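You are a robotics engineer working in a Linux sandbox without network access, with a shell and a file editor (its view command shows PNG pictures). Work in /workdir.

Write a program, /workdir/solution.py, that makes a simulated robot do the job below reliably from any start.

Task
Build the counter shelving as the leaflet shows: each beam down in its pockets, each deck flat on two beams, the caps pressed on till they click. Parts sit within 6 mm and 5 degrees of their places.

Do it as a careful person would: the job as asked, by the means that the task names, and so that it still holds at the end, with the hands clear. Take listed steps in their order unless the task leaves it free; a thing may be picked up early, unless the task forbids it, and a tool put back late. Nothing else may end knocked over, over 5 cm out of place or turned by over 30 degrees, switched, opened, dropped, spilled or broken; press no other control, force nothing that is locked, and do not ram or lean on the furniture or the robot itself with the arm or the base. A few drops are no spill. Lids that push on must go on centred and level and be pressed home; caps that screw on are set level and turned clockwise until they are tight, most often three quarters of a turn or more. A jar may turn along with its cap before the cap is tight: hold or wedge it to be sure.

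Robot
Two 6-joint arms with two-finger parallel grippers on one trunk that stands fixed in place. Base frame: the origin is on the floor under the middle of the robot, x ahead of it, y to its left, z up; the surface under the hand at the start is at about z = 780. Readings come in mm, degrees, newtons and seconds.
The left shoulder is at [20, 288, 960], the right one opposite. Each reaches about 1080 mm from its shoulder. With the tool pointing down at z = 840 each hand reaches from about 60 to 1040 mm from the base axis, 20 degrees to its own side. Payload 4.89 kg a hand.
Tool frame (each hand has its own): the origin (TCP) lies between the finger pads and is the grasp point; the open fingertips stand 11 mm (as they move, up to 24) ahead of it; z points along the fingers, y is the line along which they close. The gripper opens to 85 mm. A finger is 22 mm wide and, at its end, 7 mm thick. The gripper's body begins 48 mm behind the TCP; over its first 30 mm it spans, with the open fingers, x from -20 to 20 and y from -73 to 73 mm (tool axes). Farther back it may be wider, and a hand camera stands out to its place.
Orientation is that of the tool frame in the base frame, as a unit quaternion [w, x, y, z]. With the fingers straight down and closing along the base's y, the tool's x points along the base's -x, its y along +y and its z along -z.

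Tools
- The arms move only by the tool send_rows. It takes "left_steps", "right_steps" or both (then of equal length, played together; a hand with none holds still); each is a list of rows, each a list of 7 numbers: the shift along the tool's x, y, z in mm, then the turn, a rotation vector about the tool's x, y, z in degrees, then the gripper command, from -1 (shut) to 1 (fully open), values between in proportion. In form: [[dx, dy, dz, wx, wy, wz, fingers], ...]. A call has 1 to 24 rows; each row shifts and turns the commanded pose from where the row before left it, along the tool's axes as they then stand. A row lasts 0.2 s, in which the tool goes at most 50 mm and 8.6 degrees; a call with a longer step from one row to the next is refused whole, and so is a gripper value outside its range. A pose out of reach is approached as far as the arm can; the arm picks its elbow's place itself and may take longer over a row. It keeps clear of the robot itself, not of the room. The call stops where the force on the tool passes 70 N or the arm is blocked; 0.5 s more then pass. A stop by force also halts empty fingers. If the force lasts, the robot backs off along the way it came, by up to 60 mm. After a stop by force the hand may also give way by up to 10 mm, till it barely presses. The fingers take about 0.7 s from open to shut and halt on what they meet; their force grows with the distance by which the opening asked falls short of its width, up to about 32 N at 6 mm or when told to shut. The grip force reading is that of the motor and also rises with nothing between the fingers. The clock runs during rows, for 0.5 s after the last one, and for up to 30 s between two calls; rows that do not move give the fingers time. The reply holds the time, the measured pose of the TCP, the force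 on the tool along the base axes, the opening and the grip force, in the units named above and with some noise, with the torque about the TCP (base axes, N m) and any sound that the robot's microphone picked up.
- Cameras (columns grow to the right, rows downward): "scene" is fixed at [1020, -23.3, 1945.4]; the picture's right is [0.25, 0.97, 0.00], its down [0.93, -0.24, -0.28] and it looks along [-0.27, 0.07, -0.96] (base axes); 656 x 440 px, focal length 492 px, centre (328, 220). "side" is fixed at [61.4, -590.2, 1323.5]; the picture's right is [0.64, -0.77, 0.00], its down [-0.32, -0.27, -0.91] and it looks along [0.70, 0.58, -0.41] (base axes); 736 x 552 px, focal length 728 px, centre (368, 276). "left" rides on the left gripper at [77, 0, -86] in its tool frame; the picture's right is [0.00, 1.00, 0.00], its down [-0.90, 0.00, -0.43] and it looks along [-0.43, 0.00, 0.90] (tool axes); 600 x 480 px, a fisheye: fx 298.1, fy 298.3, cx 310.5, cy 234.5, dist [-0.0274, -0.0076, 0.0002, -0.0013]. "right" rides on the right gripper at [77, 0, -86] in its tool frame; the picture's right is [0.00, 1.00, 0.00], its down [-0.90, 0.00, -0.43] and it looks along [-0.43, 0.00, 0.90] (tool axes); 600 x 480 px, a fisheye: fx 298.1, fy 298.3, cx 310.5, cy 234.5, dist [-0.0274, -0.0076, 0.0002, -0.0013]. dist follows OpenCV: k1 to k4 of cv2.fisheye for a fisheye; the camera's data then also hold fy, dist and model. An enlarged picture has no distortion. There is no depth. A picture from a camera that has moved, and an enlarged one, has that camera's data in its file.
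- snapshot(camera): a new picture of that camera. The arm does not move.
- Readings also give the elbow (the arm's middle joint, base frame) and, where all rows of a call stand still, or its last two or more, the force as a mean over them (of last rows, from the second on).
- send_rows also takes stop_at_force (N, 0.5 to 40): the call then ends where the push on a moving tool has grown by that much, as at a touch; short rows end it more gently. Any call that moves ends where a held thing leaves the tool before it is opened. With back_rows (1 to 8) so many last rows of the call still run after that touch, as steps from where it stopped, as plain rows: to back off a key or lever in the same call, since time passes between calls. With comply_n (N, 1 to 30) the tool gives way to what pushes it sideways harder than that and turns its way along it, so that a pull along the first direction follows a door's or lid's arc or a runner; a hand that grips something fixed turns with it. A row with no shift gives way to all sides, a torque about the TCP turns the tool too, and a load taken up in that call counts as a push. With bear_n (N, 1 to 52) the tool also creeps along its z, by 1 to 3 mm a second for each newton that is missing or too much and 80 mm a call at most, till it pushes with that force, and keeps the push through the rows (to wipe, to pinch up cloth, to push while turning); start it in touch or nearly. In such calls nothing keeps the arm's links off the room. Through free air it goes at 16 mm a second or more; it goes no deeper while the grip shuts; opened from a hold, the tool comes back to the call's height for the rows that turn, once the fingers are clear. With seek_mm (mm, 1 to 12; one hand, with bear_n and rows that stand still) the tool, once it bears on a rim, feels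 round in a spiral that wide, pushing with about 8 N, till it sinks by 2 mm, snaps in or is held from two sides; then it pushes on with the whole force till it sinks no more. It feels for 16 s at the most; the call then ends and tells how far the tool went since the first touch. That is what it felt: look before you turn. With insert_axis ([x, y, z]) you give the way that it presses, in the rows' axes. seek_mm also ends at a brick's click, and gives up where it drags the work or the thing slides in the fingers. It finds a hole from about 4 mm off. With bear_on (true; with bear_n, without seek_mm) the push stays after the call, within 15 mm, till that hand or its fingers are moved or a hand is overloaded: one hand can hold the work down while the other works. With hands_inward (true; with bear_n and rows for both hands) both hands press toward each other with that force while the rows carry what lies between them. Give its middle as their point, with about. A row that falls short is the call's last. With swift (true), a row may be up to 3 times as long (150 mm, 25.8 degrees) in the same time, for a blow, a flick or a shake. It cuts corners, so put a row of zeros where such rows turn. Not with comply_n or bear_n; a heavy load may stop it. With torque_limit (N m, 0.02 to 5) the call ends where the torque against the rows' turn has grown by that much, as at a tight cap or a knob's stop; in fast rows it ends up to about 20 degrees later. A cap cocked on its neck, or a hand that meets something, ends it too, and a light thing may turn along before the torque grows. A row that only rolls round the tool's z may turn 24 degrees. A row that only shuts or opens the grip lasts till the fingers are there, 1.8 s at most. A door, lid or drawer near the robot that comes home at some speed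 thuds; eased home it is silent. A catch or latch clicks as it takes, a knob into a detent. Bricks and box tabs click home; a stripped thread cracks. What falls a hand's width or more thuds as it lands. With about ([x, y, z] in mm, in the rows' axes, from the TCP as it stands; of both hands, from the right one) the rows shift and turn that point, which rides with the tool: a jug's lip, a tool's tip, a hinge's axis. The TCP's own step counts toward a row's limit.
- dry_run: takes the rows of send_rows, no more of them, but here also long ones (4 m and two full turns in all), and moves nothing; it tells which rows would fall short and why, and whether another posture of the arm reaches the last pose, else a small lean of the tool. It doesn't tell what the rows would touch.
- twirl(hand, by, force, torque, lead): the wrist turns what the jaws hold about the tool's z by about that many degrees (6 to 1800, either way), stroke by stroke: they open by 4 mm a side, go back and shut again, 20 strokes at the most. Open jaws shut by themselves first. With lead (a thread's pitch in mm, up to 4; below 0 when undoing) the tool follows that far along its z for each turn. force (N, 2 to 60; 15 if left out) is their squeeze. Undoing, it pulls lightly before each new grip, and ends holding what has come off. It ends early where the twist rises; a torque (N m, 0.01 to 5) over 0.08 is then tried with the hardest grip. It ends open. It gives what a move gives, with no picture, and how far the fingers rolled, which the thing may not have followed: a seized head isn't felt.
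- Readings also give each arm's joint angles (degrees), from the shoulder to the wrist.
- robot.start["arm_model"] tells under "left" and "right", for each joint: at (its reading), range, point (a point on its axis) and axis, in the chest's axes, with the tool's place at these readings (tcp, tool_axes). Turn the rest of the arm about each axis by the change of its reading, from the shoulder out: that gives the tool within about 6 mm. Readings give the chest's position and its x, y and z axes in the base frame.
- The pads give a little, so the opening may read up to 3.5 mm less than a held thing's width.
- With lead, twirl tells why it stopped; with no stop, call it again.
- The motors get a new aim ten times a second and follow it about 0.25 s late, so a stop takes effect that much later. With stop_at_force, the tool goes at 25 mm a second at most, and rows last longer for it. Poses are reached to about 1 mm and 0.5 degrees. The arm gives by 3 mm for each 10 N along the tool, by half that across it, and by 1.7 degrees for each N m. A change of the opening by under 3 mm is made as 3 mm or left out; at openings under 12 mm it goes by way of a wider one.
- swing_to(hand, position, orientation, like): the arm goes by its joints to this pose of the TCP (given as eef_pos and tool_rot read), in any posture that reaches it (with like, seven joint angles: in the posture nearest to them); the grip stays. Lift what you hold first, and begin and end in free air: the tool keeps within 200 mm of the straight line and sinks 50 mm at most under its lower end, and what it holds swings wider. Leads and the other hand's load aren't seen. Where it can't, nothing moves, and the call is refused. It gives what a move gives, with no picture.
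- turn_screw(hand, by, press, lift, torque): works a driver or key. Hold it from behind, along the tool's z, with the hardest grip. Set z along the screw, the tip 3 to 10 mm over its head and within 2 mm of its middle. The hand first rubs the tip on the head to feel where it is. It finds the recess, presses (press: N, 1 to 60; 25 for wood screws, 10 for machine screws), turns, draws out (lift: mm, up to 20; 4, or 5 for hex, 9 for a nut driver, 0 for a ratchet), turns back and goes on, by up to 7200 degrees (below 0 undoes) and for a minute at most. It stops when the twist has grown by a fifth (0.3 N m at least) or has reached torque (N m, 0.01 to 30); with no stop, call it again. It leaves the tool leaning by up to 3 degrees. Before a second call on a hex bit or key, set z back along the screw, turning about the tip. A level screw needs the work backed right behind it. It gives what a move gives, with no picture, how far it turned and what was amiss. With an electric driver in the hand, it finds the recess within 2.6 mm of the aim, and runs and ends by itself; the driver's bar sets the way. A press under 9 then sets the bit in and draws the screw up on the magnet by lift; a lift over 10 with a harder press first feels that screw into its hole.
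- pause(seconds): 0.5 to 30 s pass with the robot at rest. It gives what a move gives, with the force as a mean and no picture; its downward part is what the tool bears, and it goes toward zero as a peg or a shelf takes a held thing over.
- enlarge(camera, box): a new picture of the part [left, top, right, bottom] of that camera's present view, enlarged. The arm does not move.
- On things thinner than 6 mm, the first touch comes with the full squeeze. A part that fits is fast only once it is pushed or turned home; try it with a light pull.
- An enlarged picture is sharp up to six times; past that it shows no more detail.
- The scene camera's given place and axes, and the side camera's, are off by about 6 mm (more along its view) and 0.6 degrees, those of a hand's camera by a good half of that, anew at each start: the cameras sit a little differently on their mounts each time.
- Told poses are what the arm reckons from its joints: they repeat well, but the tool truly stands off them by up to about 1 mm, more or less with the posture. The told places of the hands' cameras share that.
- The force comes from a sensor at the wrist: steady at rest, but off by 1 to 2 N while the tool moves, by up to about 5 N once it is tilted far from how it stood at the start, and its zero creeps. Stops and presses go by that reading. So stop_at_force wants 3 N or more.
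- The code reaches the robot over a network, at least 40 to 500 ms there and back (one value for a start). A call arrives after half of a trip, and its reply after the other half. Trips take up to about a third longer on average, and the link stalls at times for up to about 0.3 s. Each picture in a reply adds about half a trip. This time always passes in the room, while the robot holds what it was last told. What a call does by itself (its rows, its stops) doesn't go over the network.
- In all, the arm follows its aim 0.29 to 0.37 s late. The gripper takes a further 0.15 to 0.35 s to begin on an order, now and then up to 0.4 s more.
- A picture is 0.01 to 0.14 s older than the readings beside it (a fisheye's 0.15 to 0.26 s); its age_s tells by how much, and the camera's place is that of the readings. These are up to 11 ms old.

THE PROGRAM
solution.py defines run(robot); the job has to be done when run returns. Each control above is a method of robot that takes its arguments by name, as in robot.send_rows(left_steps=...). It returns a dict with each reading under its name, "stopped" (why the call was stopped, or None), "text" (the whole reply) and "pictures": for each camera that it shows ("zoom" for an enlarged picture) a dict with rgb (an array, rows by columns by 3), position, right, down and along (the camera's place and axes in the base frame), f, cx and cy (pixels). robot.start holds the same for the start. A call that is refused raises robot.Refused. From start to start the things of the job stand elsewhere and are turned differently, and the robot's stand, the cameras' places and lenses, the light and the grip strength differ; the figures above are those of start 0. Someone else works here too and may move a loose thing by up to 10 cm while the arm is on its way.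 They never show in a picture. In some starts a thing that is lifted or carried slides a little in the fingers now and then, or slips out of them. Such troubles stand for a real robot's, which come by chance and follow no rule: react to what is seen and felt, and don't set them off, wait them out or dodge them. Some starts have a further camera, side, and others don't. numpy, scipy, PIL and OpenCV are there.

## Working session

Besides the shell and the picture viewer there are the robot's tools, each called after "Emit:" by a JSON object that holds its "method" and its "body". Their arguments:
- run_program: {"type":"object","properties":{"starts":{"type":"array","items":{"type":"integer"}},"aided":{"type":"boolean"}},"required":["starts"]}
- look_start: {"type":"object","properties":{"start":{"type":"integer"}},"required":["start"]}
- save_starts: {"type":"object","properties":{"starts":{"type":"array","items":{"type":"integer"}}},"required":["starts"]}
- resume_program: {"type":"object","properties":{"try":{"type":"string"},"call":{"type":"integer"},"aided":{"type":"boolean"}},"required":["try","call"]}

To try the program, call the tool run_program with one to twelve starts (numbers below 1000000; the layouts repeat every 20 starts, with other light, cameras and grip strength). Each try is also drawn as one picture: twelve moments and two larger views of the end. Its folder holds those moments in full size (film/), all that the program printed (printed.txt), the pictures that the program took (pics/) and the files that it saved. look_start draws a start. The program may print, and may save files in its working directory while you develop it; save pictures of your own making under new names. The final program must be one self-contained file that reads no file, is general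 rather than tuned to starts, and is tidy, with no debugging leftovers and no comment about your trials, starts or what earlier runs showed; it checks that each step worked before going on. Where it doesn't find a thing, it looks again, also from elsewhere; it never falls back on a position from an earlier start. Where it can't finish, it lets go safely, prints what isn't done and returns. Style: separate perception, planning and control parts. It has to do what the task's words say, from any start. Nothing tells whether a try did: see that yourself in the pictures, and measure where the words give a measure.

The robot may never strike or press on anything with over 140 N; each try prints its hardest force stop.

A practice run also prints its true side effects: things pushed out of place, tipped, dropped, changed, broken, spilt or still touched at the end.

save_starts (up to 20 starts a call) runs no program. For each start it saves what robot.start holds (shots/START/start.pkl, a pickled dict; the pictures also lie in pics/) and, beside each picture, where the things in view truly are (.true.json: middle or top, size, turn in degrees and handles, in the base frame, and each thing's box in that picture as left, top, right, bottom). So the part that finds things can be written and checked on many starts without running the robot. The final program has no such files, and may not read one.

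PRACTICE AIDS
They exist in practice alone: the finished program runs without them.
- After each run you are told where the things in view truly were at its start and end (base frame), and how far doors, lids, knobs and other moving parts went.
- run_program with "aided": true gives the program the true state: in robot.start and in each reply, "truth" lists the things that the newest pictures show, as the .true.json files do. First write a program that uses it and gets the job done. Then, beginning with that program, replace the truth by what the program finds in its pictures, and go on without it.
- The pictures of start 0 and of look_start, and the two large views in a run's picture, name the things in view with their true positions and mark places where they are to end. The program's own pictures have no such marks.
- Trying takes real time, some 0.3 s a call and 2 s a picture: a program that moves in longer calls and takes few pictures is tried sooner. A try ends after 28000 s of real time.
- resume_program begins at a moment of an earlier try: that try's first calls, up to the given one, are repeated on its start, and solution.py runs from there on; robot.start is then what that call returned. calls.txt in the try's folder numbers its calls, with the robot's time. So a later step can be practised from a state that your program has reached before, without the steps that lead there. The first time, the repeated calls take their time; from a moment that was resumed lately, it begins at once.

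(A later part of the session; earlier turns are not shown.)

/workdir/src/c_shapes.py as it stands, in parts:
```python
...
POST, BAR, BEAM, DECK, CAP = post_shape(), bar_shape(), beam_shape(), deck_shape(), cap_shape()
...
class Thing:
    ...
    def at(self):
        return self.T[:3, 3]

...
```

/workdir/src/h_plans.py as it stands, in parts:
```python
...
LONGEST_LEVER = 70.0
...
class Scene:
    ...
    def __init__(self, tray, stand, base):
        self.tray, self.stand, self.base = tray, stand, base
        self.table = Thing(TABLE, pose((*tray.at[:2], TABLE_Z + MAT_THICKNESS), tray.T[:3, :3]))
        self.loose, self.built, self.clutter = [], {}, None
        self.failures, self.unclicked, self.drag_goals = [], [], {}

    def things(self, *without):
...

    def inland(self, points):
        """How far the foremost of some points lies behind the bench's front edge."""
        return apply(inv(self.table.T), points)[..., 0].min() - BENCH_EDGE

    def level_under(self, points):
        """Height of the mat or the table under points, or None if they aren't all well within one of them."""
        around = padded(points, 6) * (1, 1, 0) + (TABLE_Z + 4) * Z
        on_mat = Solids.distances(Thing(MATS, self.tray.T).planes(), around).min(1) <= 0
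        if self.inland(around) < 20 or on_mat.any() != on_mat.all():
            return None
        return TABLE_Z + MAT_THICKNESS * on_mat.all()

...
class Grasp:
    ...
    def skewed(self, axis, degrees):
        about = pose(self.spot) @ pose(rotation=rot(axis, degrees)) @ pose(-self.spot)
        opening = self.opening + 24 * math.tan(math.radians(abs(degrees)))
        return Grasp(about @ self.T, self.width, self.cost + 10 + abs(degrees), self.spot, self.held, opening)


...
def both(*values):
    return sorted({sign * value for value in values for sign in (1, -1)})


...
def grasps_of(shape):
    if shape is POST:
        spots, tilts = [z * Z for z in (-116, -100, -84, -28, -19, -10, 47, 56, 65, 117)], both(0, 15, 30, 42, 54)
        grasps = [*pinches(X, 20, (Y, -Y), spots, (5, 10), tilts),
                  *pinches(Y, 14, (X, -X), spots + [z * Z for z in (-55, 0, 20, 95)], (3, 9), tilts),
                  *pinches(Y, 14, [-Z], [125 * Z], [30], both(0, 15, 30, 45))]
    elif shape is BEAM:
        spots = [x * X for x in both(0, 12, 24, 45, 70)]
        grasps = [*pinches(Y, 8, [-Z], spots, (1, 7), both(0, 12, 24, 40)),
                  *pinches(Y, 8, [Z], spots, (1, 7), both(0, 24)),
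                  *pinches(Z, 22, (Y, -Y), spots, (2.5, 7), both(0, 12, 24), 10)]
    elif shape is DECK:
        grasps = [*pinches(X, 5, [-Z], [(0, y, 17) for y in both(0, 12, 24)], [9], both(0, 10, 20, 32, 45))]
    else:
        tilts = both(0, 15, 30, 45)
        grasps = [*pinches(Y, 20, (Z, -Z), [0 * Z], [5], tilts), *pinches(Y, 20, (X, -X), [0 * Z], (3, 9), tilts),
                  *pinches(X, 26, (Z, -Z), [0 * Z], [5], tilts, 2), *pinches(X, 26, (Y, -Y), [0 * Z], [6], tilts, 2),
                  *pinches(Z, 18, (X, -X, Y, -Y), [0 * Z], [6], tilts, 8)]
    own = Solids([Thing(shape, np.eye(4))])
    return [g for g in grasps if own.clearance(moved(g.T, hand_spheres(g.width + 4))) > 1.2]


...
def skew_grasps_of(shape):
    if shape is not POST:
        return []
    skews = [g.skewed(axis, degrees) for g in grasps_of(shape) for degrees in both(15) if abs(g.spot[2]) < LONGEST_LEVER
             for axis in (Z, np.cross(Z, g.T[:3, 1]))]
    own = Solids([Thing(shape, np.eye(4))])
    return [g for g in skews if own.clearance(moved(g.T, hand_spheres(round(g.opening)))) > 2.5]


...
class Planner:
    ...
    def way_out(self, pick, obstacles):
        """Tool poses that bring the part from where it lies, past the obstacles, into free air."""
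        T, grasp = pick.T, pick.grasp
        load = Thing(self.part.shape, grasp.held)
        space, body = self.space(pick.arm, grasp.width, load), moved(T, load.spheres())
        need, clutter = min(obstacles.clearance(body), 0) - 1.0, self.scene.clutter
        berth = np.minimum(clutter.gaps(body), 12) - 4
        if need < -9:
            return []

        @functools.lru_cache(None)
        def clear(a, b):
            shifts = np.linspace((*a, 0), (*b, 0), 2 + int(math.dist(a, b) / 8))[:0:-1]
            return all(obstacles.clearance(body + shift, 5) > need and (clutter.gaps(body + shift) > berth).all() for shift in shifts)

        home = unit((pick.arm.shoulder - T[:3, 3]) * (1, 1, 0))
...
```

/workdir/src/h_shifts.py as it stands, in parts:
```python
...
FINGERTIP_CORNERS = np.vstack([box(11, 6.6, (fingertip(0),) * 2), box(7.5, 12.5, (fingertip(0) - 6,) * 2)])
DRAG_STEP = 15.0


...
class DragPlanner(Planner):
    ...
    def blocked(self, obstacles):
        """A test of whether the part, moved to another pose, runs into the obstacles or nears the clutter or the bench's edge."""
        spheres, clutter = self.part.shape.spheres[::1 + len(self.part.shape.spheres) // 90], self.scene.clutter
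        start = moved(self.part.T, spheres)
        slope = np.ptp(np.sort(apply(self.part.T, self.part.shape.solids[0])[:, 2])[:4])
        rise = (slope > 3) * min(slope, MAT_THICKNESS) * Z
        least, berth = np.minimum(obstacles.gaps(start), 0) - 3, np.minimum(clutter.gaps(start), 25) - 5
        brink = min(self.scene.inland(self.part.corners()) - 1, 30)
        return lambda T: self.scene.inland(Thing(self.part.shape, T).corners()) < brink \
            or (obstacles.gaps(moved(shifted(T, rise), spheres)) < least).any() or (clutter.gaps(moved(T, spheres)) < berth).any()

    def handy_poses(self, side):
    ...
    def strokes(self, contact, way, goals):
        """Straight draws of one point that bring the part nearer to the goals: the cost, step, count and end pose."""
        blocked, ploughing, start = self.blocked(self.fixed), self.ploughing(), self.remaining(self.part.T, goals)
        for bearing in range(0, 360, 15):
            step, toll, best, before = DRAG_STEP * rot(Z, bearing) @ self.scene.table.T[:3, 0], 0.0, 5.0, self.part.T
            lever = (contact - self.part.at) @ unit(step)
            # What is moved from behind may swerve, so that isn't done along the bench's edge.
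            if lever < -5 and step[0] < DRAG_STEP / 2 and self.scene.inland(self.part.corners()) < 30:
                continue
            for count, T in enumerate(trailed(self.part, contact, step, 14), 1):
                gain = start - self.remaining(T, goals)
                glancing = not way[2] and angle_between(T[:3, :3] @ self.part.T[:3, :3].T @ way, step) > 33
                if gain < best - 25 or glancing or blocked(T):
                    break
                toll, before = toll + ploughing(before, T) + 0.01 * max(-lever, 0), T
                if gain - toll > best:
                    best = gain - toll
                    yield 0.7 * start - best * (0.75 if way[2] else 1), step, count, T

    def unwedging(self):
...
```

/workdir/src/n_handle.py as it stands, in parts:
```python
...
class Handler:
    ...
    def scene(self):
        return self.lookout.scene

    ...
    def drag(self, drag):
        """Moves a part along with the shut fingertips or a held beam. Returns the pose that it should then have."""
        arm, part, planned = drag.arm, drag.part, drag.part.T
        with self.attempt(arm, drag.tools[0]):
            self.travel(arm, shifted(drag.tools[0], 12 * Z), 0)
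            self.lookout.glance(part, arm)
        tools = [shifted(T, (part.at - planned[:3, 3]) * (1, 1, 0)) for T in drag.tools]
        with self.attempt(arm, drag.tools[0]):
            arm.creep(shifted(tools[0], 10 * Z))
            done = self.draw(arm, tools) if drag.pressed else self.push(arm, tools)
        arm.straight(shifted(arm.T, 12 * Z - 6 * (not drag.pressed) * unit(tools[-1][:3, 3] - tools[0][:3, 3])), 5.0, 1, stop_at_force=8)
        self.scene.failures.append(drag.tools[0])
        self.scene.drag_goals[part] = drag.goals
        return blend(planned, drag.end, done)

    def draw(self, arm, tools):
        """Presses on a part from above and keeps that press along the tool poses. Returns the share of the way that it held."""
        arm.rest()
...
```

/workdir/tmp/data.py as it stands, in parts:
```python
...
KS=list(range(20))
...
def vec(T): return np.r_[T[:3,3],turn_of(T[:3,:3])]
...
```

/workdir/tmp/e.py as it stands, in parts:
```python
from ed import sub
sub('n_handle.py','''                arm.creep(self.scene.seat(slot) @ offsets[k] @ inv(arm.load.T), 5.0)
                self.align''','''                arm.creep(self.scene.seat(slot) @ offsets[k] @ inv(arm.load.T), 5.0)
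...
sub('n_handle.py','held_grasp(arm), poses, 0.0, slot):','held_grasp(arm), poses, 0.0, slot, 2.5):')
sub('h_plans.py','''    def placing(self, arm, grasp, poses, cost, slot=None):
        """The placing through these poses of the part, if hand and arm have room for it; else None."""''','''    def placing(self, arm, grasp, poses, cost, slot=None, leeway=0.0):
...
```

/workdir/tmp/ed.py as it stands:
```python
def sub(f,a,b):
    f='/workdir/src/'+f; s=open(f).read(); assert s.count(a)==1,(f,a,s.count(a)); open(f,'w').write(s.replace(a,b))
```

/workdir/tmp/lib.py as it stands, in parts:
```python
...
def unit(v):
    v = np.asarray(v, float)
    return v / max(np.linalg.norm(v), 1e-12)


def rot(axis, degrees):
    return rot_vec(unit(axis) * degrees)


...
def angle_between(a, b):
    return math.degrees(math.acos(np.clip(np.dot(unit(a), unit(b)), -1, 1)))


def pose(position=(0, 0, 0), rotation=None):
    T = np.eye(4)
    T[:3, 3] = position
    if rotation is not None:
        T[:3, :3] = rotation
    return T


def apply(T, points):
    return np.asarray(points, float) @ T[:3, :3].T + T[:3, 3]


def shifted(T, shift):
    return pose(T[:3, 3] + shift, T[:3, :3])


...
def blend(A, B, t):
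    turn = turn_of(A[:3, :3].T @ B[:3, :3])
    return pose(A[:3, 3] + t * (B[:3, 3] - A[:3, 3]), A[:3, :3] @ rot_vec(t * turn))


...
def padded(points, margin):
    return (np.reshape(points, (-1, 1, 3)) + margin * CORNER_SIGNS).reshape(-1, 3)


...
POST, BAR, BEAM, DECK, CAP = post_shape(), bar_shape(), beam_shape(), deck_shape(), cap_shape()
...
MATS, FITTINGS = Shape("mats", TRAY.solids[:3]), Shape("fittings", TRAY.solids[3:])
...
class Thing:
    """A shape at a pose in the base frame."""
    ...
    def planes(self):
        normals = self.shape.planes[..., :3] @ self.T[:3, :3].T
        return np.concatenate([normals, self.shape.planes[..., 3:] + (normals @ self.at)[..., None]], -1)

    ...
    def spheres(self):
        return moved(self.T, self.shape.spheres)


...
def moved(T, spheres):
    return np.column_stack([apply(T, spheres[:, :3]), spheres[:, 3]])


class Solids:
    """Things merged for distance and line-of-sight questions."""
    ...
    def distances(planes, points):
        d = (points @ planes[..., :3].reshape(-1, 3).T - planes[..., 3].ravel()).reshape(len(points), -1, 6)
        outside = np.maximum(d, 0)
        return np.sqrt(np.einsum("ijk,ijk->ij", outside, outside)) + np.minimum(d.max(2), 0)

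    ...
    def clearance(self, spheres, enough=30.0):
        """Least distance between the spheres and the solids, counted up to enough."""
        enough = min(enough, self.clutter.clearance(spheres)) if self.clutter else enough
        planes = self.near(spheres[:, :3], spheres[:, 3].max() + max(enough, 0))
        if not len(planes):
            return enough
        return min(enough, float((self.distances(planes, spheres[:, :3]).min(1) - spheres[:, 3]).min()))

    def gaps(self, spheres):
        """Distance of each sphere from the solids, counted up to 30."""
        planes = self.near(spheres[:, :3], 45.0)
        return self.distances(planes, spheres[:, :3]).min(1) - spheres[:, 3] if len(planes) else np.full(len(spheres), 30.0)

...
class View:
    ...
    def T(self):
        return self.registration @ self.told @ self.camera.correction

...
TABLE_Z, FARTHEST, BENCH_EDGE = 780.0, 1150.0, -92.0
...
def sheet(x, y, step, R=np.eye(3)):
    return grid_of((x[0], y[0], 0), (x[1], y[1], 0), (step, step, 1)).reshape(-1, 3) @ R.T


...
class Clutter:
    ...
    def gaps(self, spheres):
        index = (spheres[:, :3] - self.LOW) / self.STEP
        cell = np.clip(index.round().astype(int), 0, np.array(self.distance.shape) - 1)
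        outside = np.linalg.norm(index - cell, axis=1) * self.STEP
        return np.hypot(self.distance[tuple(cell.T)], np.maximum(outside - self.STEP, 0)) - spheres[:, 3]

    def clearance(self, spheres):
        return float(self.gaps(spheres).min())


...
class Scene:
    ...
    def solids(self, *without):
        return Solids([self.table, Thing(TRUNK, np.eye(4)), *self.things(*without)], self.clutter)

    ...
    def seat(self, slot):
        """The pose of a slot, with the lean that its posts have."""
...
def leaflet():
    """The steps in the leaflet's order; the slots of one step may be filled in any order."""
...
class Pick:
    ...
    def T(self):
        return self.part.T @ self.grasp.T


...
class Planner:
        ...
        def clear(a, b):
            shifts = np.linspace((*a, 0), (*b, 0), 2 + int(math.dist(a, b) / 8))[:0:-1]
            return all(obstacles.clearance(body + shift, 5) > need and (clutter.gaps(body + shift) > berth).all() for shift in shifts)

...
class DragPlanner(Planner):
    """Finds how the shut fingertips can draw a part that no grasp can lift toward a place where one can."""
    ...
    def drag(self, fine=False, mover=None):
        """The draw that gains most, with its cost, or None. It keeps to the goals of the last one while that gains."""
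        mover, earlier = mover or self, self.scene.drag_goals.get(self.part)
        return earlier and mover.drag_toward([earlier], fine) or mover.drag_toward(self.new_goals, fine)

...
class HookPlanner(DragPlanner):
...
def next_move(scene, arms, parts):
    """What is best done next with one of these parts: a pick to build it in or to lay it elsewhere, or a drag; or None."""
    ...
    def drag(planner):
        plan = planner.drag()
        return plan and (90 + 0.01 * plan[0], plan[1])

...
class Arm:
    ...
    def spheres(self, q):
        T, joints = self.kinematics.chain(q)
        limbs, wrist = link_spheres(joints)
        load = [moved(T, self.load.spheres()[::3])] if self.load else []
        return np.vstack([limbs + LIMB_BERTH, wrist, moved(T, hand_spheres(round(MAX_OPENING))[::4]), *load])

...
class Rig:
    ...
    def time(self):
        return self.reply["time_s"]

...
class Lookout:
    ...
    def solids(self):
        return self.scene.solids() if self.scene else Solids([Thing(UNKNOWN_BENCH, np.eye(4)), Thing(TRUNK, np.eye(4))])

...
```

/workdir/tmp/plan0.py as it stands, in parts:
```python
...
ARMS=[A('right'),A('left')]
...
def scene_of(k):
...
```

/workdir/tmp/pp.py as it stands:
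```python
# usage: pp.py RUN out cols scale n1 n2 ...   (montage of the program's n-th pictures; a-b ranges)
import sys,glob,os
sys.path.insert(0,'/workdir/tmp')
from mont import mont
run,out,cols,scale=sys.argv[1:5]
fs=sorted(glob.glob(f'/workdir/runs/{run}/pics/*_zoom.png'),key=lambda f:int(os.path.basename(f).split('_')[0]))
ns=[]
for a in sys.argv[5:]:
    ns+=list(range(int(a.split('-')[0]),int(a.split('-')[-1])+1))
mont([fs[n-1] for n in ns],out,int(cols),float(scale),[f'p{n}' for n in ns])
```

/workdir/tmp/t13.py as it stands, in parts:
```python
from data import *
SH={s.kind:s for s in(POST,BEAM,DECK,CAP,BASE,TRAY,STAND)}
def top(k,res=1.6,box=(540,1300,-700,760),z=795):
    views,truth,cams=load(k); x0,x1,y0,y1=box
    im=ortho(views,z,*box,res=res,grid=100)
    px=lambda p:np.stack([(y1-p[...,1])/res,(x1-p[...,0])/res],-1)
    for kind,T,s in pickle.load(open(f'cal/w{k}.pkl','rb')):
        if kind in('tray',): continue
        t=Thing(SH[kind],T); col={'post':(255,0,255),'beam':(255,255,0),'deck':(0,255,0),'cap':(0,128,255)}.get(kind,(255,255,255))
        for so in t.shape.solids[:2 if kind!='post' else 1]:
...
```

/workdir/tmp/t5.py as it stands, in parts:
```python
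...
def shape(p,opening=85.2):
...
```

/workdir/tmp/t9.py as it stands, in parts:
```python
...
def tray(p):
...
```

View /tmp/a.png

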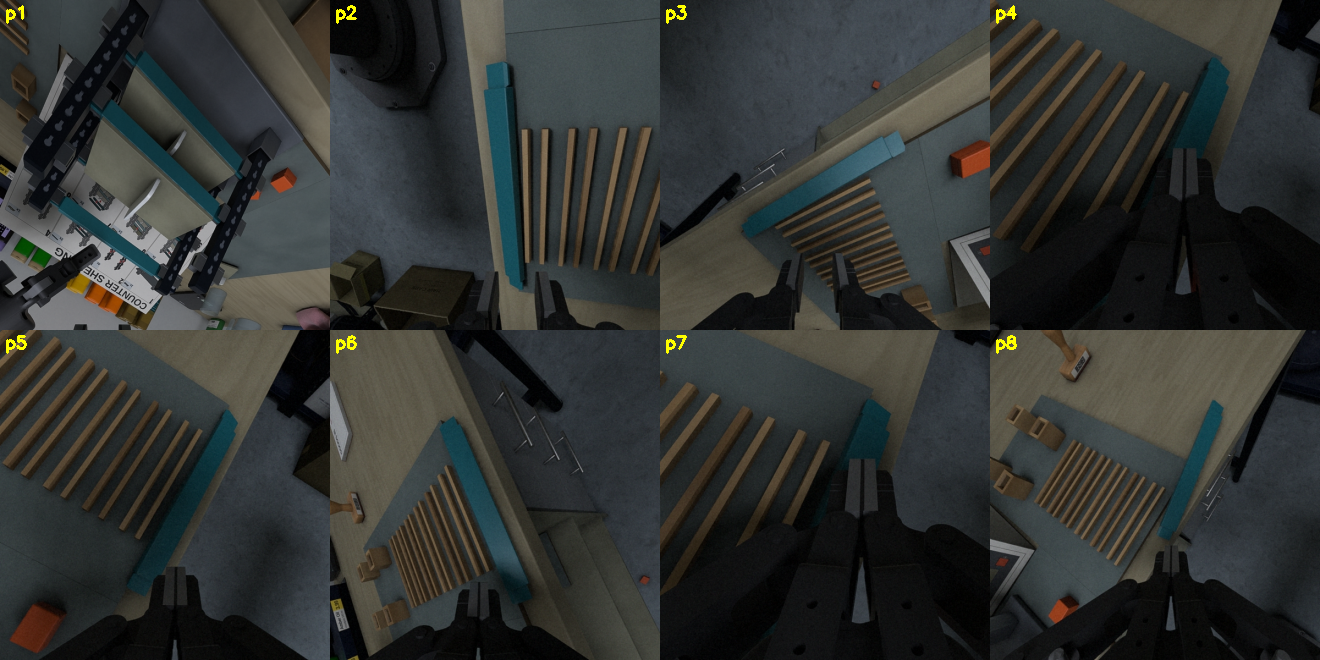

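```bash
cd /workdir; grep -E "MOVE|TROUBLE|heard|found|gone|LOST|STAGE|push " runs/049_start196/log.txt | awk '{c=substr($1,2)+0} c>=795' | cut -c1-200 | head -40; grep -n -i "thud" runs/049_start196/calls.txt | head; ls runs/049_start196/pics | sort -n | head -8
```

```text
c795 p41 t2057 MOVE Drag deck [1063.2 435.5 788.4 1.56 0.29 25.5] left 90.4 [983.9 416.6 788.4 1.51 0.58 47.1] False [1067.1 465.6 832.7]
c802 p42 t2073 push [-7.66 -1.54 1.29] [-94.2 -26.7 -0.00] [1.90 1.30 -0.40]
c808 p44 t2084 MOVE Drag deck [1063.5 436.2 787.6 0.60 1.39 25.7] left 90.4 [984.4 417.3 787.6 0.33 1.51 47.5] False [1062.2 470.6 829.6]
c815 p45 t2100 push [-9.08 -2.28 2.61] [-94.1 -26.8 -0.00] [-0.10 2.30 1.40]
c820 p47 t2109 MOVE Drag deck [1063.2 436.5 788.1 0.79 0.69 26.8] left 90.4 [981.2 389.9 788.1 0.63 0.88 52.8] False [1066.4 462.9 830.1]
c827 p48 t2130 push [-11.3 -5.71 2.89] [-98.1 -56.1 -0.00] [0.00 1.60 1.30]
c832 p50 t2139 MOVE Drag deck [1063.5 435.3 787.4 1.75 0.96 26.2] left 90.4 [984.1 416.4 787.4 1.57 1.30 47.6] False [1063.8 463.0 831.9]
c839 p51 t2155 push [-7.69 -1.31 1.44] [-90.5 -25.1 -0.00] [0.80 1.50 0.60]
c844 p53 t2163 MOVE Drag deck [1063.2 435.5 787.3 0.17 0.81 26.7] left 90.4 [997.4 419.9 787.3 0.04 0.84 45.0] False [1066.8 466.7 831.2]
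c852 p54 t2184 push [-8.50 -1.64 1.40] [-76.0 -21.2 -0.00] [0.00 0.80 -0.50]
c857 p56 t2192 MOVE Drag deck [1063.7 436.4 787.6 0.80 0.65 27.0] left 90.4 [981.7 389.8 787.6 0.65 0.84 53.0] False [1061.5 470.4 829.8]
c865 p57 t2213 push [-5.50 -2.96 0.13] [-98.1 -56.1 -0.00] [-0.20 1.20 -0.10]
c870 p59 t2222 MOVE Drag deck [1063.2 435.4 787.3 0.66 0.88 26.7] left 90.4 [997.4 419.7 787.3 0.52 0.99 44.9] False [1067.9 463.5 831.4]
c878 p60 t2245 push [-7.54 -1.72 1.48] [-79.6 -23.0 -0.00] [1.30 1.90 0.90]
c883 p62 t2254 MOVE Drag deck [1063.3 436.0 787.0 0.54 1.42 27.2] left 90.4 [997.4 420.3 787.0 0.31 1.51 45.4] False [1068.6 467.7 829.1]
c891 p63 t2276 push [-12.3 -3.94 1.69] [-83.1 -24.9 -0.00] [0.00 1.00 -0.40]
c897 p65 t2286 MOVE Drag deck [1063.5 432.7 787.4 1.40 0.91 26.5] left 90.4 [984.2 413.9 787.4 1.23 1.18 48.0] False [1068.9 456.9 829.8]
c904 p66 t2306 push [-10.2 -2.32 2.73] [-94.1 -26.9 -0.00] [-0.10 2.10 1.90]
c910 p68 t2316 MOVE Drag deck [1062.9 433.5 787.1 0.29 0.86 26.5] left 90.5 [997.1 417.8 787.1 0.15 0.91 44.8] False [1068.8 464.3 829.1]
c917 p69 t2332 push [-7.18 -2.08 2.06] [-79.6 -23.0 -0.00] [0.40 0.80 -0.20]
c922 p71 t2340 MOVE Drag deck [1063.7 433.9 787.6 1.58 1.00 27.2] left 90.5 [997.7 418.1 787.6 1.43 1.26 45.2] False [1092.3 481.7 827.6]
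c930 p72 t2362 push [-42.3 -14.1 1.56] [-104.5 -35.8 -0.00] [-0.40 2.40 1.40]
c936 p74 t2373 MOVE Drag deck [1063.3 428.8 787.5 0.61 0.86 26.8] left 90.4 [991.1 466.7 787.5 0.38 1.02 56.8] False [1128.0 403.7 810.1]
c946 p75 t2402 push [-13.2 12.4 0.97] [-76.0 77.8 -0.00] [-0.60 0.30 0.10]
c952 p77 t2413 MOVE Drag deck [1062.4 440.7 787.2 0.71 0.90 33.5] left 90.4 [991.7 401.4 787.2 0.54 1.04 55.7] False [1064.0 464.5 831.3]
c960 p78 t2436 push [-8.18 -3.41 1.40] [-84.6 -49.4 -0.00] [0.10 0.00 0.30]
c965 p80 t2445 MOVE Drag deck [1062.4 439.6 787.3 0.31 0.79 34.6] left 90.4 [991.6 400.4 787.3 0.15 0.85 56.9] False [1056.2 478.4 829.3]
c972 p81 t2460 push [-13.9 -7.47 2.17] [-81.2 -47.3 -0.00] [0.30 1.80 1.30]
c977 p83 t2468 MOVE Pick deck [1061.1 436.0 787.2 0.73 0.91 40.1] left 7.77 [0.00 37.0 34.6 109.2 109.2 -31.3]
c1009 p94 t2543 MOVE Pick cap [685.6 -132.4 796.8 2.96 -1.83 90.1] right 3.30 [-12.2 0.00 21.6 0.00 150.0 0.00]
c1032 p101 t2592    reply [heard: snap] [heard]
c1042 p105 t2614 MOVE Pick cap [729.2 223.6 797.0 -1.73 -0.59 141.3] left 5.30 [12.2 0.00 21.6 -0.00 -150.0 -0.00]
c1065 p112 t2661    reply [heard: snap] [heard]
c1075 p116 t2682 MOVE Pick cap [685.5 232.7 797.2 0.47 -2.06 90.0] left 2.85 [6.32 0.00 21.4 178.5 0.00 -23.5]
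c1100 p123 t2735    reply [heard: snap] [heard]
c1140 p141 t2817 found cap []
c1140 p141 t2817 found cap []
c1152 p144 t2868 found cap []
c1163 p147 t2909 found cap []
c1163 p147 t2909 found cap []
699_zoom.json
699_zoom.png
703_zoom.json
703_zoom.png
705_zoom.json
705_zoom.png
709_zoom.json
709_zoom.png
```

```bash
cd /workdir; for f in runs/0[2-4]*/log.txt; do grep -H -A6 -E "has moved|didn't shut" $f | grep -E "has moved|didn't shut|gone|found [a-z]* \[\[" | sed 's#runs/##; s#/log.txt##' | cut -c1-150; done | tail -70; python3 tmp/pp.py 049_start196 /tmp/a.png 4 0.55 32 33 37 38 40 41 43 44; sed -n '/^def deck_shape/,/return shape/p' src/c_shapes.py; sed -n '/^class Shape/,/def line/p' src/c_shapes.py
```

```text
023_start18:c218 p3 t442 TROUBLE a deck has moved
026_start13:c389 p121 t891 TROUBLE the fingers didn't shut on a beam
029_start103:c47 p20 t112 TROUBLE a post has moved
030_start105:c199 p70 t470 TROUBLE the fingers didn't shut on a post
030_start105:c219 p76 t521 TROUBLE the fingers didn't shut on a post
030_start105:c239 p82 t570 TROUBLE the fingers didn't shut on a post
030_start105:c259 p88 t620 TROUBLE the fingers didn't shut on a post
030_start105:c279 p94 t669 TROUBLE the fingers didn't shut on a post
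030_start105:c298 p100 t719 TROUBLE the fingers didn't shut on a post
030_start105:c318 p106 t768 TROUBLE the fingers didn't shut on a post
030_start105:c337 p112 t814 TROUBLE the fingers didn't shut on a post
030_start105:c356 p118 t860 TROUBLE the fingers didn't shut on a post
030_start105:c376 p124 t908 TROUBLE the fingers didn't shut on a post
030_start105:c396 p130 t957 TROUBLE the fingers didn't shut on a post
030_start106:c145 p54 t298 TROUBLE the fingers didn't shut on a post
030_start106-c152 p57 t314 gone post [1010.1 -99.1 787.2] 0.11
030_start106-c152 p57 t314 found post [[[1059.4 -182.2 787.0] 0.78]]
041_start127:c360 p124 t971 TROUBLE a post has moved
041_start127-c366 p127 t983 gone post [1068.2 -204.2 825.0] 0.13
041_start127-c366 p127 t983 found post [[[1006.4 -162.0 786.0] 0.75]]
041_start135:c1041 p417 t2306 TROUBLE a cap has moved
041_start135:c1054 p423 t2332 TROUBLE a cap has moved
041_start135:c1067 p429 t2357 TROUBLE a cap has moved
041_start135:c1080 p435 t2383 TROUBLE a cap has moved
041_start135:c1093 p441 t2408 TROUBLE a cap has moved
041_start135:c1106 p447 t2434 TROUBLE a cap has moved
041_start135:c1119 p453 t2459 TROUBLE a cap has moved
041_start135:c1132 p459 t2485 TROUBLE a cap has moved
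041_start135:c1145 p465 t2510 TROUBLE a cap has moved
041_start135:c1158 p471 t2536 TROUBLE a cap has moved
041_start135:c1171 p477 t2562 TROUBLE a cap has moved
041_start135:c1184 p483 t2587 TROUBLE a cap has moved
041_start135:c1197 p489 t2613 TROUBLE a cap has moved
041_start135:c1210 p495 t2639 TROUBLE a cap has moved
041_start135:c1223 p501 t2665 TROUBLE a cap has moved
041_start135:c1236 p507 t2691 TROUBLE a cap has moved
041_start135:c1249 p513 t2717 TROUBLE a cap has moved
041_start135:c1262 p519 t2742 TROUBLE a cap has moved
041_start135:c1275 p525 t2768 TROUBLE a cap has moved
041_start135:c1288 p531 t2795 TROUBLE a cap has moved
041_start135:c1301 p537 t2821 TROUBLE a cap has moved
041_start135:c1314 p543 t2848 TROUBLE a cap has moved
041_start135:c1327 p549 t2875 TROUBLE a cap has moved
041_start135:c1340 p555 t2902 TROUBLE a cap has moved
041_start135:c1353 p561 t2928 TROUBLE a cap has moved
041_start135:c1366 p567 t2954 TROUBLE a cap has moved
041_start135:c1379 p573 t2980 TROUBLE a cap has moved
041_start135:c1392 p579 t3006 TROUBLE a cap has moved
041_start135:c1405 p585 t3032 TROUBLE a cap has moved
041_start135:c1418 p591 t3058 TROUBLE a cap has moved
042_start123:c78 p30 t234 TROUBLE the fingers didn't shut on a post
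042_start123-c84 p33 t248 gone post [626.6 -262.7 805.7] 0.21
042_start123-c84 p33 t248 found post [[[887.7 -245.4 816.8] 0.43]]
042_start123-c88 p35 t276 gone post [887.7 -245.4 816.8] 0.13
042_start141:c618 p227 t1426 TROUBLE the fingers didn't shut on a cap
042_start141-c624 p230 t1440 gone cap [686.5 252.6 796.5] 0.00
042_start141-c624 p230 t1440 found cap [[[753.0 304.3 796.9] 0.80]]
042_start147:c220 p69 t621 TROUBLE a post has moved
042_start147-c227 p72 t642 found post [[[1022.0 -126.0 786.5] 0.59]]
044_start162:c283 p107 t599 TROUBLE a post has moved
045_start178:c45 p19 t120 TROUBLE a post has moved
045_start178-c51 p22 t134 gone post [718.0 -330.9 790.1] 0.08
045_start178-c51 p22 t134 found post [[[692.6 -379.2 787.3] 0.85]]
046_start199:c197 p66 t576 TROUBLE a post has moved
049_start196:c771 p33 t1988 TROUBLE the fingers didn't shut on a deck
049_start196-c777 p36 t2003 gone deck [994.1 440.7 791.2] 0.07
049_start196-c777 p36 t2003 found deck [[[1079.5 445.7 789.8] 0.60]]
def deck_shape():
    """Origin in the middle of the plate's underside, x along the deck, z up."""
    plate, handle, cleats = box(84, 44, (0, 4)), box(2.5, 38, (4, 30)), box(70, 35, (-DECK_CLEAT, 0))
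    shape = Shape("deck", [plate, handle, cleats], 7.0)
    shape.patch(plate[[1, 3, 7, 5]], Z, ANY)
    for s in (-1, 1):
        shape.line((2.4 * s, -32, 30), (2.4 * s, 32, 30), Z, Z, s * X, LIGHT, False)
        shape.line((2.5 * s, -38, 4), (2.5 * s, 38, 4), s * X, s * X, -Z, ANY, False)
    shape.spheres = np.vstack([fill(box(84, 44, (-2, 6)), 4), fill(handle, 2.5)])
    shape.coloured = shape.spheres[:, 2] > 26
    return shape
class Shape:
    """A rigid thing: solid pieces, and points on the edges that show in pictures.

    An edge point has a place, a tangent, the normals of its two faces, the way out of the
    surface and the surface's contrast. Outline points show only where one face is turned away."""

    def __init__(self, kind, solids, spacing=6.0, symmetries=None):
        self.kind, self.solids, self.spacing = kind, np.array(solids), spacing
        self.planes = np.array([planes_of(c) for c in solids])
        self.symmetries = [pose(rotation=R) for R in symmetries or (np.eye(3), rot(Z, 180))]
        self.edges = np.zeros((0, 20))
        self.spheres, self.coloured = np.zeros((0, 4)), slice(None)

    def line(self, a, b, face, other, out, contrast, outline, detail=0.0):
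```

View /tmp/a.png

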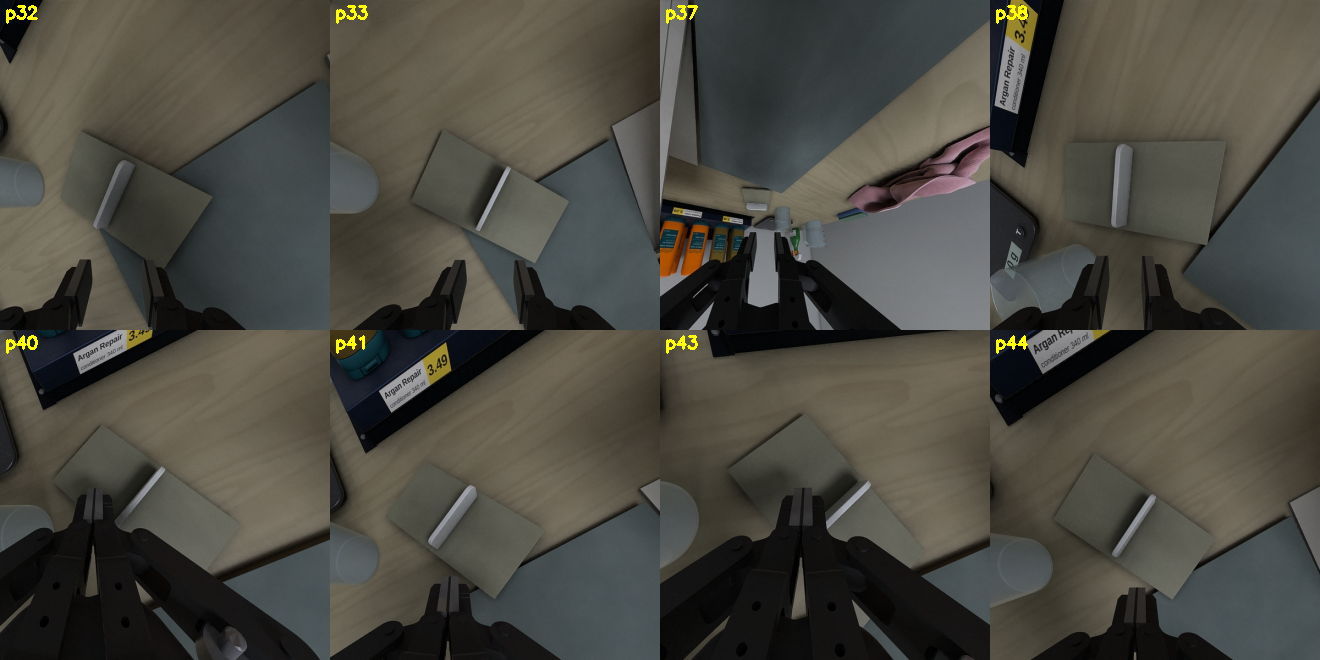

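```bash
cd /workdir/tmp; export OMP_NUM_THREADS=1; cat plan2.py | head -30; cat > u4.py <<'E'
from plan0 import *
for k in KS:
    if k==14: continue
    sc=scene_of(k)
    d=max((p for p in sc.loose if p.shape is DECK),key=lambda p:p.at[0])
    print(k,sc.tray.at.round(),vec(d.T).round())
E
python3 u4.py; sed -n '/^def fill/,/^def /p' ../src/c_shapes.py; sed -n '/^class Solids/,$p' ../src/c_shapes.py
```

```text
from top import *
def job(k):
    sc=scene_of(k); msg=f'== {k}'
    sc.loose=[t for t in sc.loose if t.shape is not POST]
    for s in leaflet()[0]: sc.built[s]=Thing(POST,sc.seat(s))
    msg+=f' missing {[sc.missing(s) for s in COUNTS]} beams {[round(t.T[2,2],1) for t in sc.loose if t.shape is BEAM and t.T[2,2]<.95]} caps {[round(t.T[2,2],1) for t in sc.loose if t.shape is CAP and t.T[2,2]<.95]}\n'; t00=time.time()
    for it in range(22):
        if not sc.open_slots(): break
        sh=sc.open_slots()[0].shape; parts=[t for t in sc.loose if t.shape is sh]; t0=time.time()
        m=next_move(sc,ARMS,parts)
        if not m: msg+=f' STUCK {sh.kind} {[say(p) for p in parts]}'; break
        if isinstance(m,Drag): msg+=f' DRAG {sh.kind}'; m.part.T=m.end; continue
        pl=Planner(sc,m.part,ARMS); pc=pl.insertion(m.arm,m.grasp)
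        if pc: 
            msg+=f' {sh.kind[0]}{m.arm.side[0]}{m.cost:.0f}'+('F' if sh is BEAM and m.part.T[2,2]<.7 else ''); sc.loose.remove(m.part); sc.built[pc.slot]=Thing(sh,pc.poses[-1])
        else:
            pc=pl.staging(m.arm,m.grasp); msg+=f' STAGE {sh.kind} {m.cost:.0f} up {m.part.T[2,2]:.1f}>{pc.poses[-1][2,2]:.1f}'; m.part.T=pc.poses[-1]
    return msg+f'  {time.time()-t00:.0f}s'
if __name__=='__main__':
    from multiprocessing import Pool
    cv2.setNumThreads(1)
    for m in Pool(2).imap(job,[int(a) for a in sys.argv[1:]] or [k for k in KS if k!=14]): print(m,flush=True)
0 [658.  99. 788.] [952. 408. 791.  -1.   3.  38.]
1 [658.  50. 789.] [890. 386. 795.  -0.  -0.  66.]
2 [658.  50. 788.] [933. 429. 792.   4.  -1. 128.]
3 [659. 100. 789.] [962. 452. 793.  -0.   3.  11.]
4 [658.  49. 789.] [928. 444. 792.   5.  -1. 157.]
5 [658.  50. 788.] [957. 402. 791.   5.  -0. 173.]
6 [657.  52. 789.] [940. 383. 791.  -1.   4.  32.]
7 [657.  99. 788.] [887. 440. 795.   0.   0.  99.]
8 [658. 102. 788.] [981. 439. 791.  -1.   3.  38.]
9 [656.  49. 788.] [899. 389. 794.   0.   0. 108.]
10 [658. -51. 788.] [913. 318. 795.   0.   0.  88.]
11 [658.  51. 788.] [947. 407. 793.  -1.   3.  29.]
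12 [659. -52. 789.] [923. 358. 791.  -3.   3.  90.]
13 [708.  51. 789.] [967. 360. 792.   5.  -1. 167.]
15 [657. -50. 788.] [949. 282. 790.   5.  -1. 152.]
16 [708.  50. 788.] [994. 441. 791.  -1.   3.  33.]
17 [659. 149. 788.] [922. 491. 796.   0.   0.  53.]
18 [656. 149. 788.] [947. 429. 792.   5.  -0. 175.]
19 [658.  49. 788.] [947. 381. 792.   7.   5.  99.]
def fill(corners, radius):
    """Spheres (x, y, z, r) that stand in for a box."""
    low, high = corners.min(0), corners.max(0)
    radius = min(radius, (high - low).min() / 2)
    rows = [np.linspace(a + radius, b - radius, 1 + math.ceil((b - a - 2 * radius) / max(1.2 * radius, 4.5) - 0.01))
            for a, b in zip(low, high)]
    return np.array([[*p, radius] for p in itertools.product(*rows)])


class Shape:
    """A rigid thing: solid pieces, and points on the edges that show in pictures.

    An edge point has a place, a tangent, the normals of its two faces, the way out of the
    surface and the surface's contrast. Outline points show only where one face is turned away."""

    def __init__(self, kind, solids, spacing=6.0, symmetries=None):
        self.kind, self.solids, self.spacing = kind, np.array(solids), spacing
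        self.planes = np.array([planes_of(c) for c in solids])
        self.symmetries = [pose(rotation=R) for R in symmetries or (np.eye(3), rot(Z, 180))]
        self.edges = np.zeros((0, 20))
        self.spheres, self.coloured = np.zeros((0, 4)), slice(None)

    def line(self, a, b, face, other, out, contrast, outline, detail=0.0):
        a, b = np.asarray(a, float), np.asarray(b, float)
        count = max(1, round(np.linalg.norm(b - a) / self.spacing))
        rows = [[*(a + (b - a) * (i + 0.5) / count), *unit(b - a), *face, *other, *unit(out), *contrast, outline, detail]
                for i in range(count)]
        self.edges = np.vstack([self.edges, rows])

    def outline(self, corners, contrast, shortest=3.5, without=(), creases=False):
        normals = planes_of(corners)[:, :3]
        for i, j in itertools.combinations(range(6), 2):
            ends = corners[sorted(set(FACE_CORNERS[i]) & set(FACE_CORNERS[j]))]
            if len(ends) == 2 and np.linalg.norm(ends[1] - ends[0]) >= shortest and not {i, j} & set(without):
                self.line(*ends, normals[i], normals[j], normals[i] + normals[j], contrast, True)
                if creases:
                    self.line(*ends, normals[i], normals[j], normals[i] + normals[j], ANY, False)

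    def patch(self, points, normal, contrast, detail=0.0, closed=True, hole=False):
        """The border of a flat patch; detail is its least size, for views too coarse to show it."""
        points = np.asarray(points, float)
        for a, b in list(zip(points, np.roll(points, -1, 0)))[:None if closed else -1]:
            out = np.cross(b - a, normal)
            out *= math.copysign(1, out @ (a - points.mean(0))) * (-1 if hole else 1)
            self.line(a, b, normal, normal, out, contrast, False, detail)


POST_LENGTH, POCKET_FLOOR, POCKET_HEIGHT, LEVEL_PITCH = 250.0, 62.0, 18.0, 75.0
SOCKET_X, SOCKET_Y, SOCKET_DEPTH, PLATE_THICKNESS, MAT_THICKNESS = 40.0, 110.0, 34.0, 8.0, 8.0
BEAM_HEIGHT, DECK_CLEAT, CAP_HEIGHT, CAP_ROOF = 22.0, 7.0, 18.0, 5.5


def post_shape():
class Solids:
    """Things merged for distance and line-of-sight questions."""

    def __init__(self, things, clutter=None):
        self.clutter = clutter
        self.planes = np.concatenate([t.planes() for t in things]) if things else np.zeros((0, 6, 4))

    @staticmethod
    def distances(planes, points):
        d = (points @ planes[..., :3].reshape(-1, 3).T - planes[..., 3].ravel()).reshape(len(points), -1, 6)
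        outside = np.maximum(d, 0)
        return np.sqrt(np.einsum("ijk,ijk->ij", outside, outside)) + np.minimum(d.max(2), 0)

    def near(self, points, reach):
        middle = (points.min(0) + points.max(0)) / 2
        reach += np.linalg.norm(points - middle, axis=1).max()
        return self.planes[self.distances(self.planes, middle[None])[0] < reach] if len(self.planes) else self.planes

    def clearance(self, spheres, enough=30.0):
        """Least distance between the spheres and the solids, counted up to enough."""
        enough = min(enough, self.clutter.clearance(spheres)) if self.clutter else enough
        planes = self.near(spheres[:, :3], spheres[:, 3].max() + max(enough, 0))
        if not len(planes):
            return enough
        return min(enough, float((self.distances(planes, spheres[:, :3]).min(1) - spheres[:, 3]).min()))

    def gaps(self, spheres):
        """Distance of each sphere from the solids, counted up to 30."""
        planes = self.near(spheres[:, :3], 45.0)
        return self.distances(planes, spheres[:, :3]).min(1) - spheres[:, 3] if len(planes) else np.full(len(spheres), 30.0)

    def entry(self, eye, rays, skin=0.0):
        """At what multiple of each ray it first enters a solid that is shrunk by skin; infinite if never."""
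        if not len(self.planes) or not len(rays):
            return np.full(len(rays), np.inf)
        normals = self.planes[..., :3].reshape(-1, 3)
        rate = rays @ normals.T
        rate[np.abs(rate) < 1e-9] = 1e-9
        t = (self.planes[..., 3].ravel() - skin - normals @ eye) / rate
        enter = np.where(rate < 0, t, 0).reshape(len(rays), -1, 6).max(2)
        leave = np.where(rate > 0, t, np.inf).reshape(len(rays), -1, 6).min(2)
        return np.where((enter > 0) & (enter < leave), enter, np.inf).min(1)

    def hide(self, eye, points):
        return self.entry(eye, points - eye, 0.4) < 1
```

```bash
cd /workdir/tmp; export OMP_NUM_THREADS=1; cat > u5.py <<'E'
from plan0 import *
def drop(sc,T):
    # let a deck sink flat where it is clear of the mat, else keep its slope
    yaw=math.degrees(math.atan2(T[1,0],T[0,0])); F=pose(T[:3,3]*(1,1,0),rot(Z,yaw))
    pts=apply(F,sheet((-70,70),(-35,35),10))*(1,1,0)+784*Z
    on=Solids.distances(Thing(MATS,sc.tray.T).planes(),pts).min(1)<=0
    if not on.any(): return shifted(F,787*Z)
    if on.mean()>0.55: return shifted(F,795*Z)
    d=unit((pts[on].mean(0)-F[:3,3])*(1,1,0)); return pose(F[:3,3]+791*Z,rot(np.cross(d,Z),3.5)@F[:3,:3])
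def job(k):
    sc=scene_of(k); msg=f'== {k}:'
    d=max((p for p in sc.loose if p.shape is DECK),key=lambda p:p.at[0])
    sc.loose=[d]+[t for t in sc.loose if t.shape is CAP]
    for s in leaflet()[0]+leaflet()[1]: sc.built[s]=Thing(s.shape,sc.seat(s))
    T0=d.T; bad=0
    for b in (-45,0,45,90):
        d.T=drop(sc,shifted(T0,95*rot(Z,b)@X)); sc.drag_goals.clear()
        if sc.solids(d).clutter.clearance(d.spheres())<0 or Solids([sc.stand]).clearance(d.spheres())<0: msg+=' -'; continue
        t0=time.time(); out=''
        for it in range(4):
            m=next_move(sc,ARMS,[d])
            if not m:
                p=DragPlanner(sc,d,ARMS).drag(True); m=p and p[1]; out+='f'
            if not m: out+='STUCK'; break
            if isinstance(m,Pick): out+=f'P{m.cost:.0f}'; break
            out+='D'; d.T=m.end; sc.drag_goals[d]=m.goals
        msg+=f' [{b} x{d.at[0]:.0f} {out} {time.time()-t0:.0f}s]'
    return msg
if __name__=='__main__':
    from multiprocessing import Pool
    cv2.setNumThreads(1)
    for m in Pool(2).imap(job,[int(a) for a in sys.argv[1:]] or [k for k in KS if k!=14]): print(m,flush=True)
E
timeout 560 python3 u5.py
```

```text
== 0: - [0 x1047 P6 1s] [45 x1019 P6 1s] [90 x952 P5 2s]
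== 1: - [0 x985 P5 2s] [45 x957 P5 2s] [90 x890 P5 3s]
== 2: [-45 x1000 P6 1s] [0 x1028 P6 1s] [45 x1000 P6 2s] [90 x933 P5 2s]
== 3: [-45 x1022 DP6 4s] [0 x1023 DDP6 6s] [45 x1060 DP6 3s] [90 x908 DP5 9s]
== 4: [-45 x960 DP5 9s] [0 x1023 P7 1s] [45 x995 P6 4s] [90 x928 P5 3s]
== 5: [-45 x1012 DDP5 8s] [0 x1033 DDP6 6s] [45 x987 DDDP5 7s] [90 x882 DP5 11s]
== 6: - [0 x1035 P6 1s] [45 x925 DP5 8s] [90 x940 P5 2s]
== 7: - [0 x982 P5 1s] [45 x955 P5 1s] [90 x887 P5 1s]
== 8: [-45 x1048 P6 1s] [0 x1076 P7 0s] [45 x996 DP5 6s] [90 x928 DP5 9s]
== 9: [-45 x907 DP6 7s] [0 x994 P5 1s] [45 x966 P5 1s] [90 x899 P5 1s]
== 10: [-45 x980 P5 1s] [0 x1008 P5 1s] [45 x1019 DP6 8s] [90 x913 P5 1s]
== 11: [-45 x1015 P6 1s] [0 x1054 DP6 5s] [45 x1055 DP6 5s] [90 x892 DP5 13s]
== 12: [-45 x990 P5 1s] [0 x1018 P6 1s] [45 x990 P6 1s] [90 x923 P5 1s]
== 13: [-45 x957 DP5 7s] [0 x1077 DDDP6 5s] [45 x953 DP5 9s] [90 x967 P5 1s]
== 15: [-45 x934 DP5 5s] [0 x966 DP5 4s] [45 x1016 P6 0s] [90 x949 P5 1s]
== 16: [-45 x974 DP5 4s] [0 x1031 DP6 4s] [45 x1095 DP18 3s] [90 x936 DP5 8s]
== 17: [-45 x990 P5 1s] [0 x1017 P6 1s] [45 x953 DP5 7s] [90 x922 P5 2s]
== 18: - [0 x1046 DDP6 5s] [45 x1033 DP6 4s] [90 x947 P5 1s]
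== 19: [-45 x1015 P17 0s] [0 x1042 P6 1s] [45 x1015 P5 1s] [90 x947 P5 1s]
```

```bash
cd /workdir/tmp; export OMP_NUM_THREADS=1; python3 - <<'E'
from ed import sub
sub('h_plans.py','''    if shape is not POST:
        return []
    skews = [g.skewed(axis, degrees) for g in grasps_of(shape) for degrees in both(15) if abs(g.spot[2]) < LONGEST_LEVER
             for axis in (Z, np.cross(Z, g.T[:3, 1]))]
    own''','''    skews = []
    if shape is POST:
        skews = [g.skewed(axis, degrees) for g in grasps_of(shape) for degrees in both(15) if abs(g.spot[2]) < LONGEST_LEVER
                 for axis in (Z, np.cross(Z, g.T[:3, 1]))]
    elif shape is DECK:
        skews = [g.skewed(Z, degrees) for g in grasps_of(shape) for degrees in both(14, 28, 42) if g.T[2, 2] > -0.9]
    own''')
sub('h_plans.py','''both(0, 10, 20, 32, 45))]''','''both(0, 10, 20, 32, 45, 56))]''')
sub('h_plans.py','''        berth = np.minimum(clutter.gaps(body), 12) - 4
''','''        berth = np.minimum(clutter.gaps(self.part.spheres()), 12) - 4
''')
sub('h_plans.py','''        self.failures, self.unclicked, self.drag_goals = [], [], {}
''','''        self.failures, self.jams, self.unclicked, self.drag_goals = [], [], [], {}
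''')
sub('h_plans.py','''    def inland(self, points):''','''    def jam_cost(self, place, way):
        """Grows with each time that a part near this place wouldn't be pushed this way."""
        return sum(30 for jam, pushed in self.jams if math.dist(jam, place) < 20 and angle_between(pushed, way) < 25)

    def inland(self, points):''')
sub('h_shifts.py','''self.scene.table.T[:3, 0], 0.0, 5.0, self.part.T
''','''self.scene.table.T[:3, 0], 0.0, 5.0, self.part.T
''')
sub('h_shifts.py','''                    yield 0.7 * start - best * (0.75 if way[2] else 1), step, count, T
''','''                    yield 0.7 * start - best * (0.75 if way[2] else 1) + self.scene.jam_cost(self.part.at, step), step, count, T
''')
sub('n_handle.py','''        self.scene.failures.append(drag.tools[0])
        self.scene.drag_goals[part] = drag.goals
        return blend(planned, drag.end, done)
''','''        self.scene.failures.append(drag.tools[0])
        self.scene.drag_goals[part], end = drag.goals, blend(planned, drag.end, done)
        if not drag.pressed and done < 0.5:
            self.scene.jams.append((end[:3, 3], (tools[-1] - tools[0])[:3, 3]))
        return end
''')
sub('h_shifts.py','''        start = moved(self.part.T, spheres)
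        slope = np.ptp(np.sort(apply(self.part.T, self.part.shape.solids[0])[:, 2])[:4])
''','''        slope = np.ptp(np.sort(apply(self.part.T, self.part.shape.solids[0])[:, 2])[:4])
        if self.part.shape is DECK:
            # A deck's plate slides over the mat's edge, but its cleats don't unless they are on it already.
            spheres = np.vstack([spheres, DECK_CLEATS])
            slope *= self.scene.on_mat(apply(self.part.T, DECK_CLEATS[:, :3] * 0.85)).any()
        start = moved(self.part.T, spheres)
''')
sub('h_shifts.py','''DRAG_STEP = 15.0
''','''DECK_CLEATS = np.array([(*spot[:2], -3.5, 3.5) for spot in sheet((-66, 66), (-33, 33), 16.5)])
DRAG_STEP = 15.0
''')
sub('h_plans.py','''    def level_under(self, points):
        """Height of the mat or the table under points, or None if they aren't all well within one of them."""
        around = padded(points, 6) * (1, 1, 0) + (TABLE_Z + 4) * Z
        on_mat = Solids.distances(Thing(MATS, self.tray.T).planes(), around).min(1) <= 0
''','''    def on_mat(self, points):
        return Solids.distances(Thing(MATS, self.tray.T).planes(), points * (1, 1, 0) + (TABLE_Z + 4) * Z).min(1) <= 0

    def level_under(self, points):
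        """Height of the mat or the table under points, or None if they aren't all well within one of them."""
        around = padded(points, 6)
        on_mat = self.on_mat(around)
''')
E
grep -n "def padded" -A4 ../src/*.py; timeout 570 python3 u5.py
```

```text
../src/c_shapes.py:24:def padded(points, margin):
../src/c_shapes.py-25-    return (np.reshape(points, (-1, 1, 3)) + margin * CORNER_SIGNS).reshape(-1, 3)
../src/c_shapes.py-26-
../src/c_shapes.py-27-
../src/c_shapes.py-28-def tapered(half_low, half_high, z):
== 0: - [0 x1047 P6 1s] [45 x1019 P6 1s] [90 x952 P5 2s]
== 1: - [0 x985 P5 2s] [45 x957 P5 2s] [90 x890 P5 2s]
== 2: [-45 x1000 P6 1s] [0 x1028 P6 1s] [45 x1000 P6 2s] [90 x933 P5 2s]multiprocessing.pool.RemoteTraceback: 
"""
Traceback (most recent call last):
  File "/workdir/tmp/u5.py", line 21, in job
    m=next_move(sc,ARMS,[d])
  File "/workdir/tmp/lib.py", line 2059, in next_move
    cost, move = min([(cost, move), *filter(None, map(kind, planners))], key=lambda plan: plan[0])
                     ^^^^^^^^^^^^^^^^^^^^^^^^^^^^^^^^^^^^^^^^^^^^^^^^^^
  File "/workdir/tmp/lib.py", line 2047, in removal
    plan = planner.removal(grasps_of(shape)) or planner.removal(skew_grasps_of(shape))
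                                                                ~~~~~~~~~~~~~~^^^^^^^
  File "/workdir/tmp/lib.py", line 1563, in skew_grasps_of
    skews = [g.skewed(Z, degrees) for g in grasps_of(shape) for degrees in both(14, 28, 42) if g.T[2, 2] > -0.9]
             ~~~~~~~~^^^^^^^^^^^^
  File "/workdir/tmp/lib.py", line 1510, in skewed
    about = pose(self.spot) @ pose(rotation=rot(axis, degrees)) @ pose(-self.spot)
                                                                       ^^^^^^^^^^
TypeError: bad operand type for unary -: 'tuple'
"""

The above exception was the direct cause of the following exception:

Traceback (most recent call last):
  File "/workdir/tmp/u5.py", line 32, in <module>
    for m in Pool(2).imap(job,[int(a) for a in sys.argv[1:]] or [k for k in KS if k!=14]): print(m,flush=True)
             ~~~~~~~~~~~~^^^^^^^^^^^^^^^^^^^^^^^^^^^^^^^^^^^^^^^^^^^^^^^^^^^^^^^^^^^^^^^^
TypeError: bad operand type for unary -: 'tuple'
```

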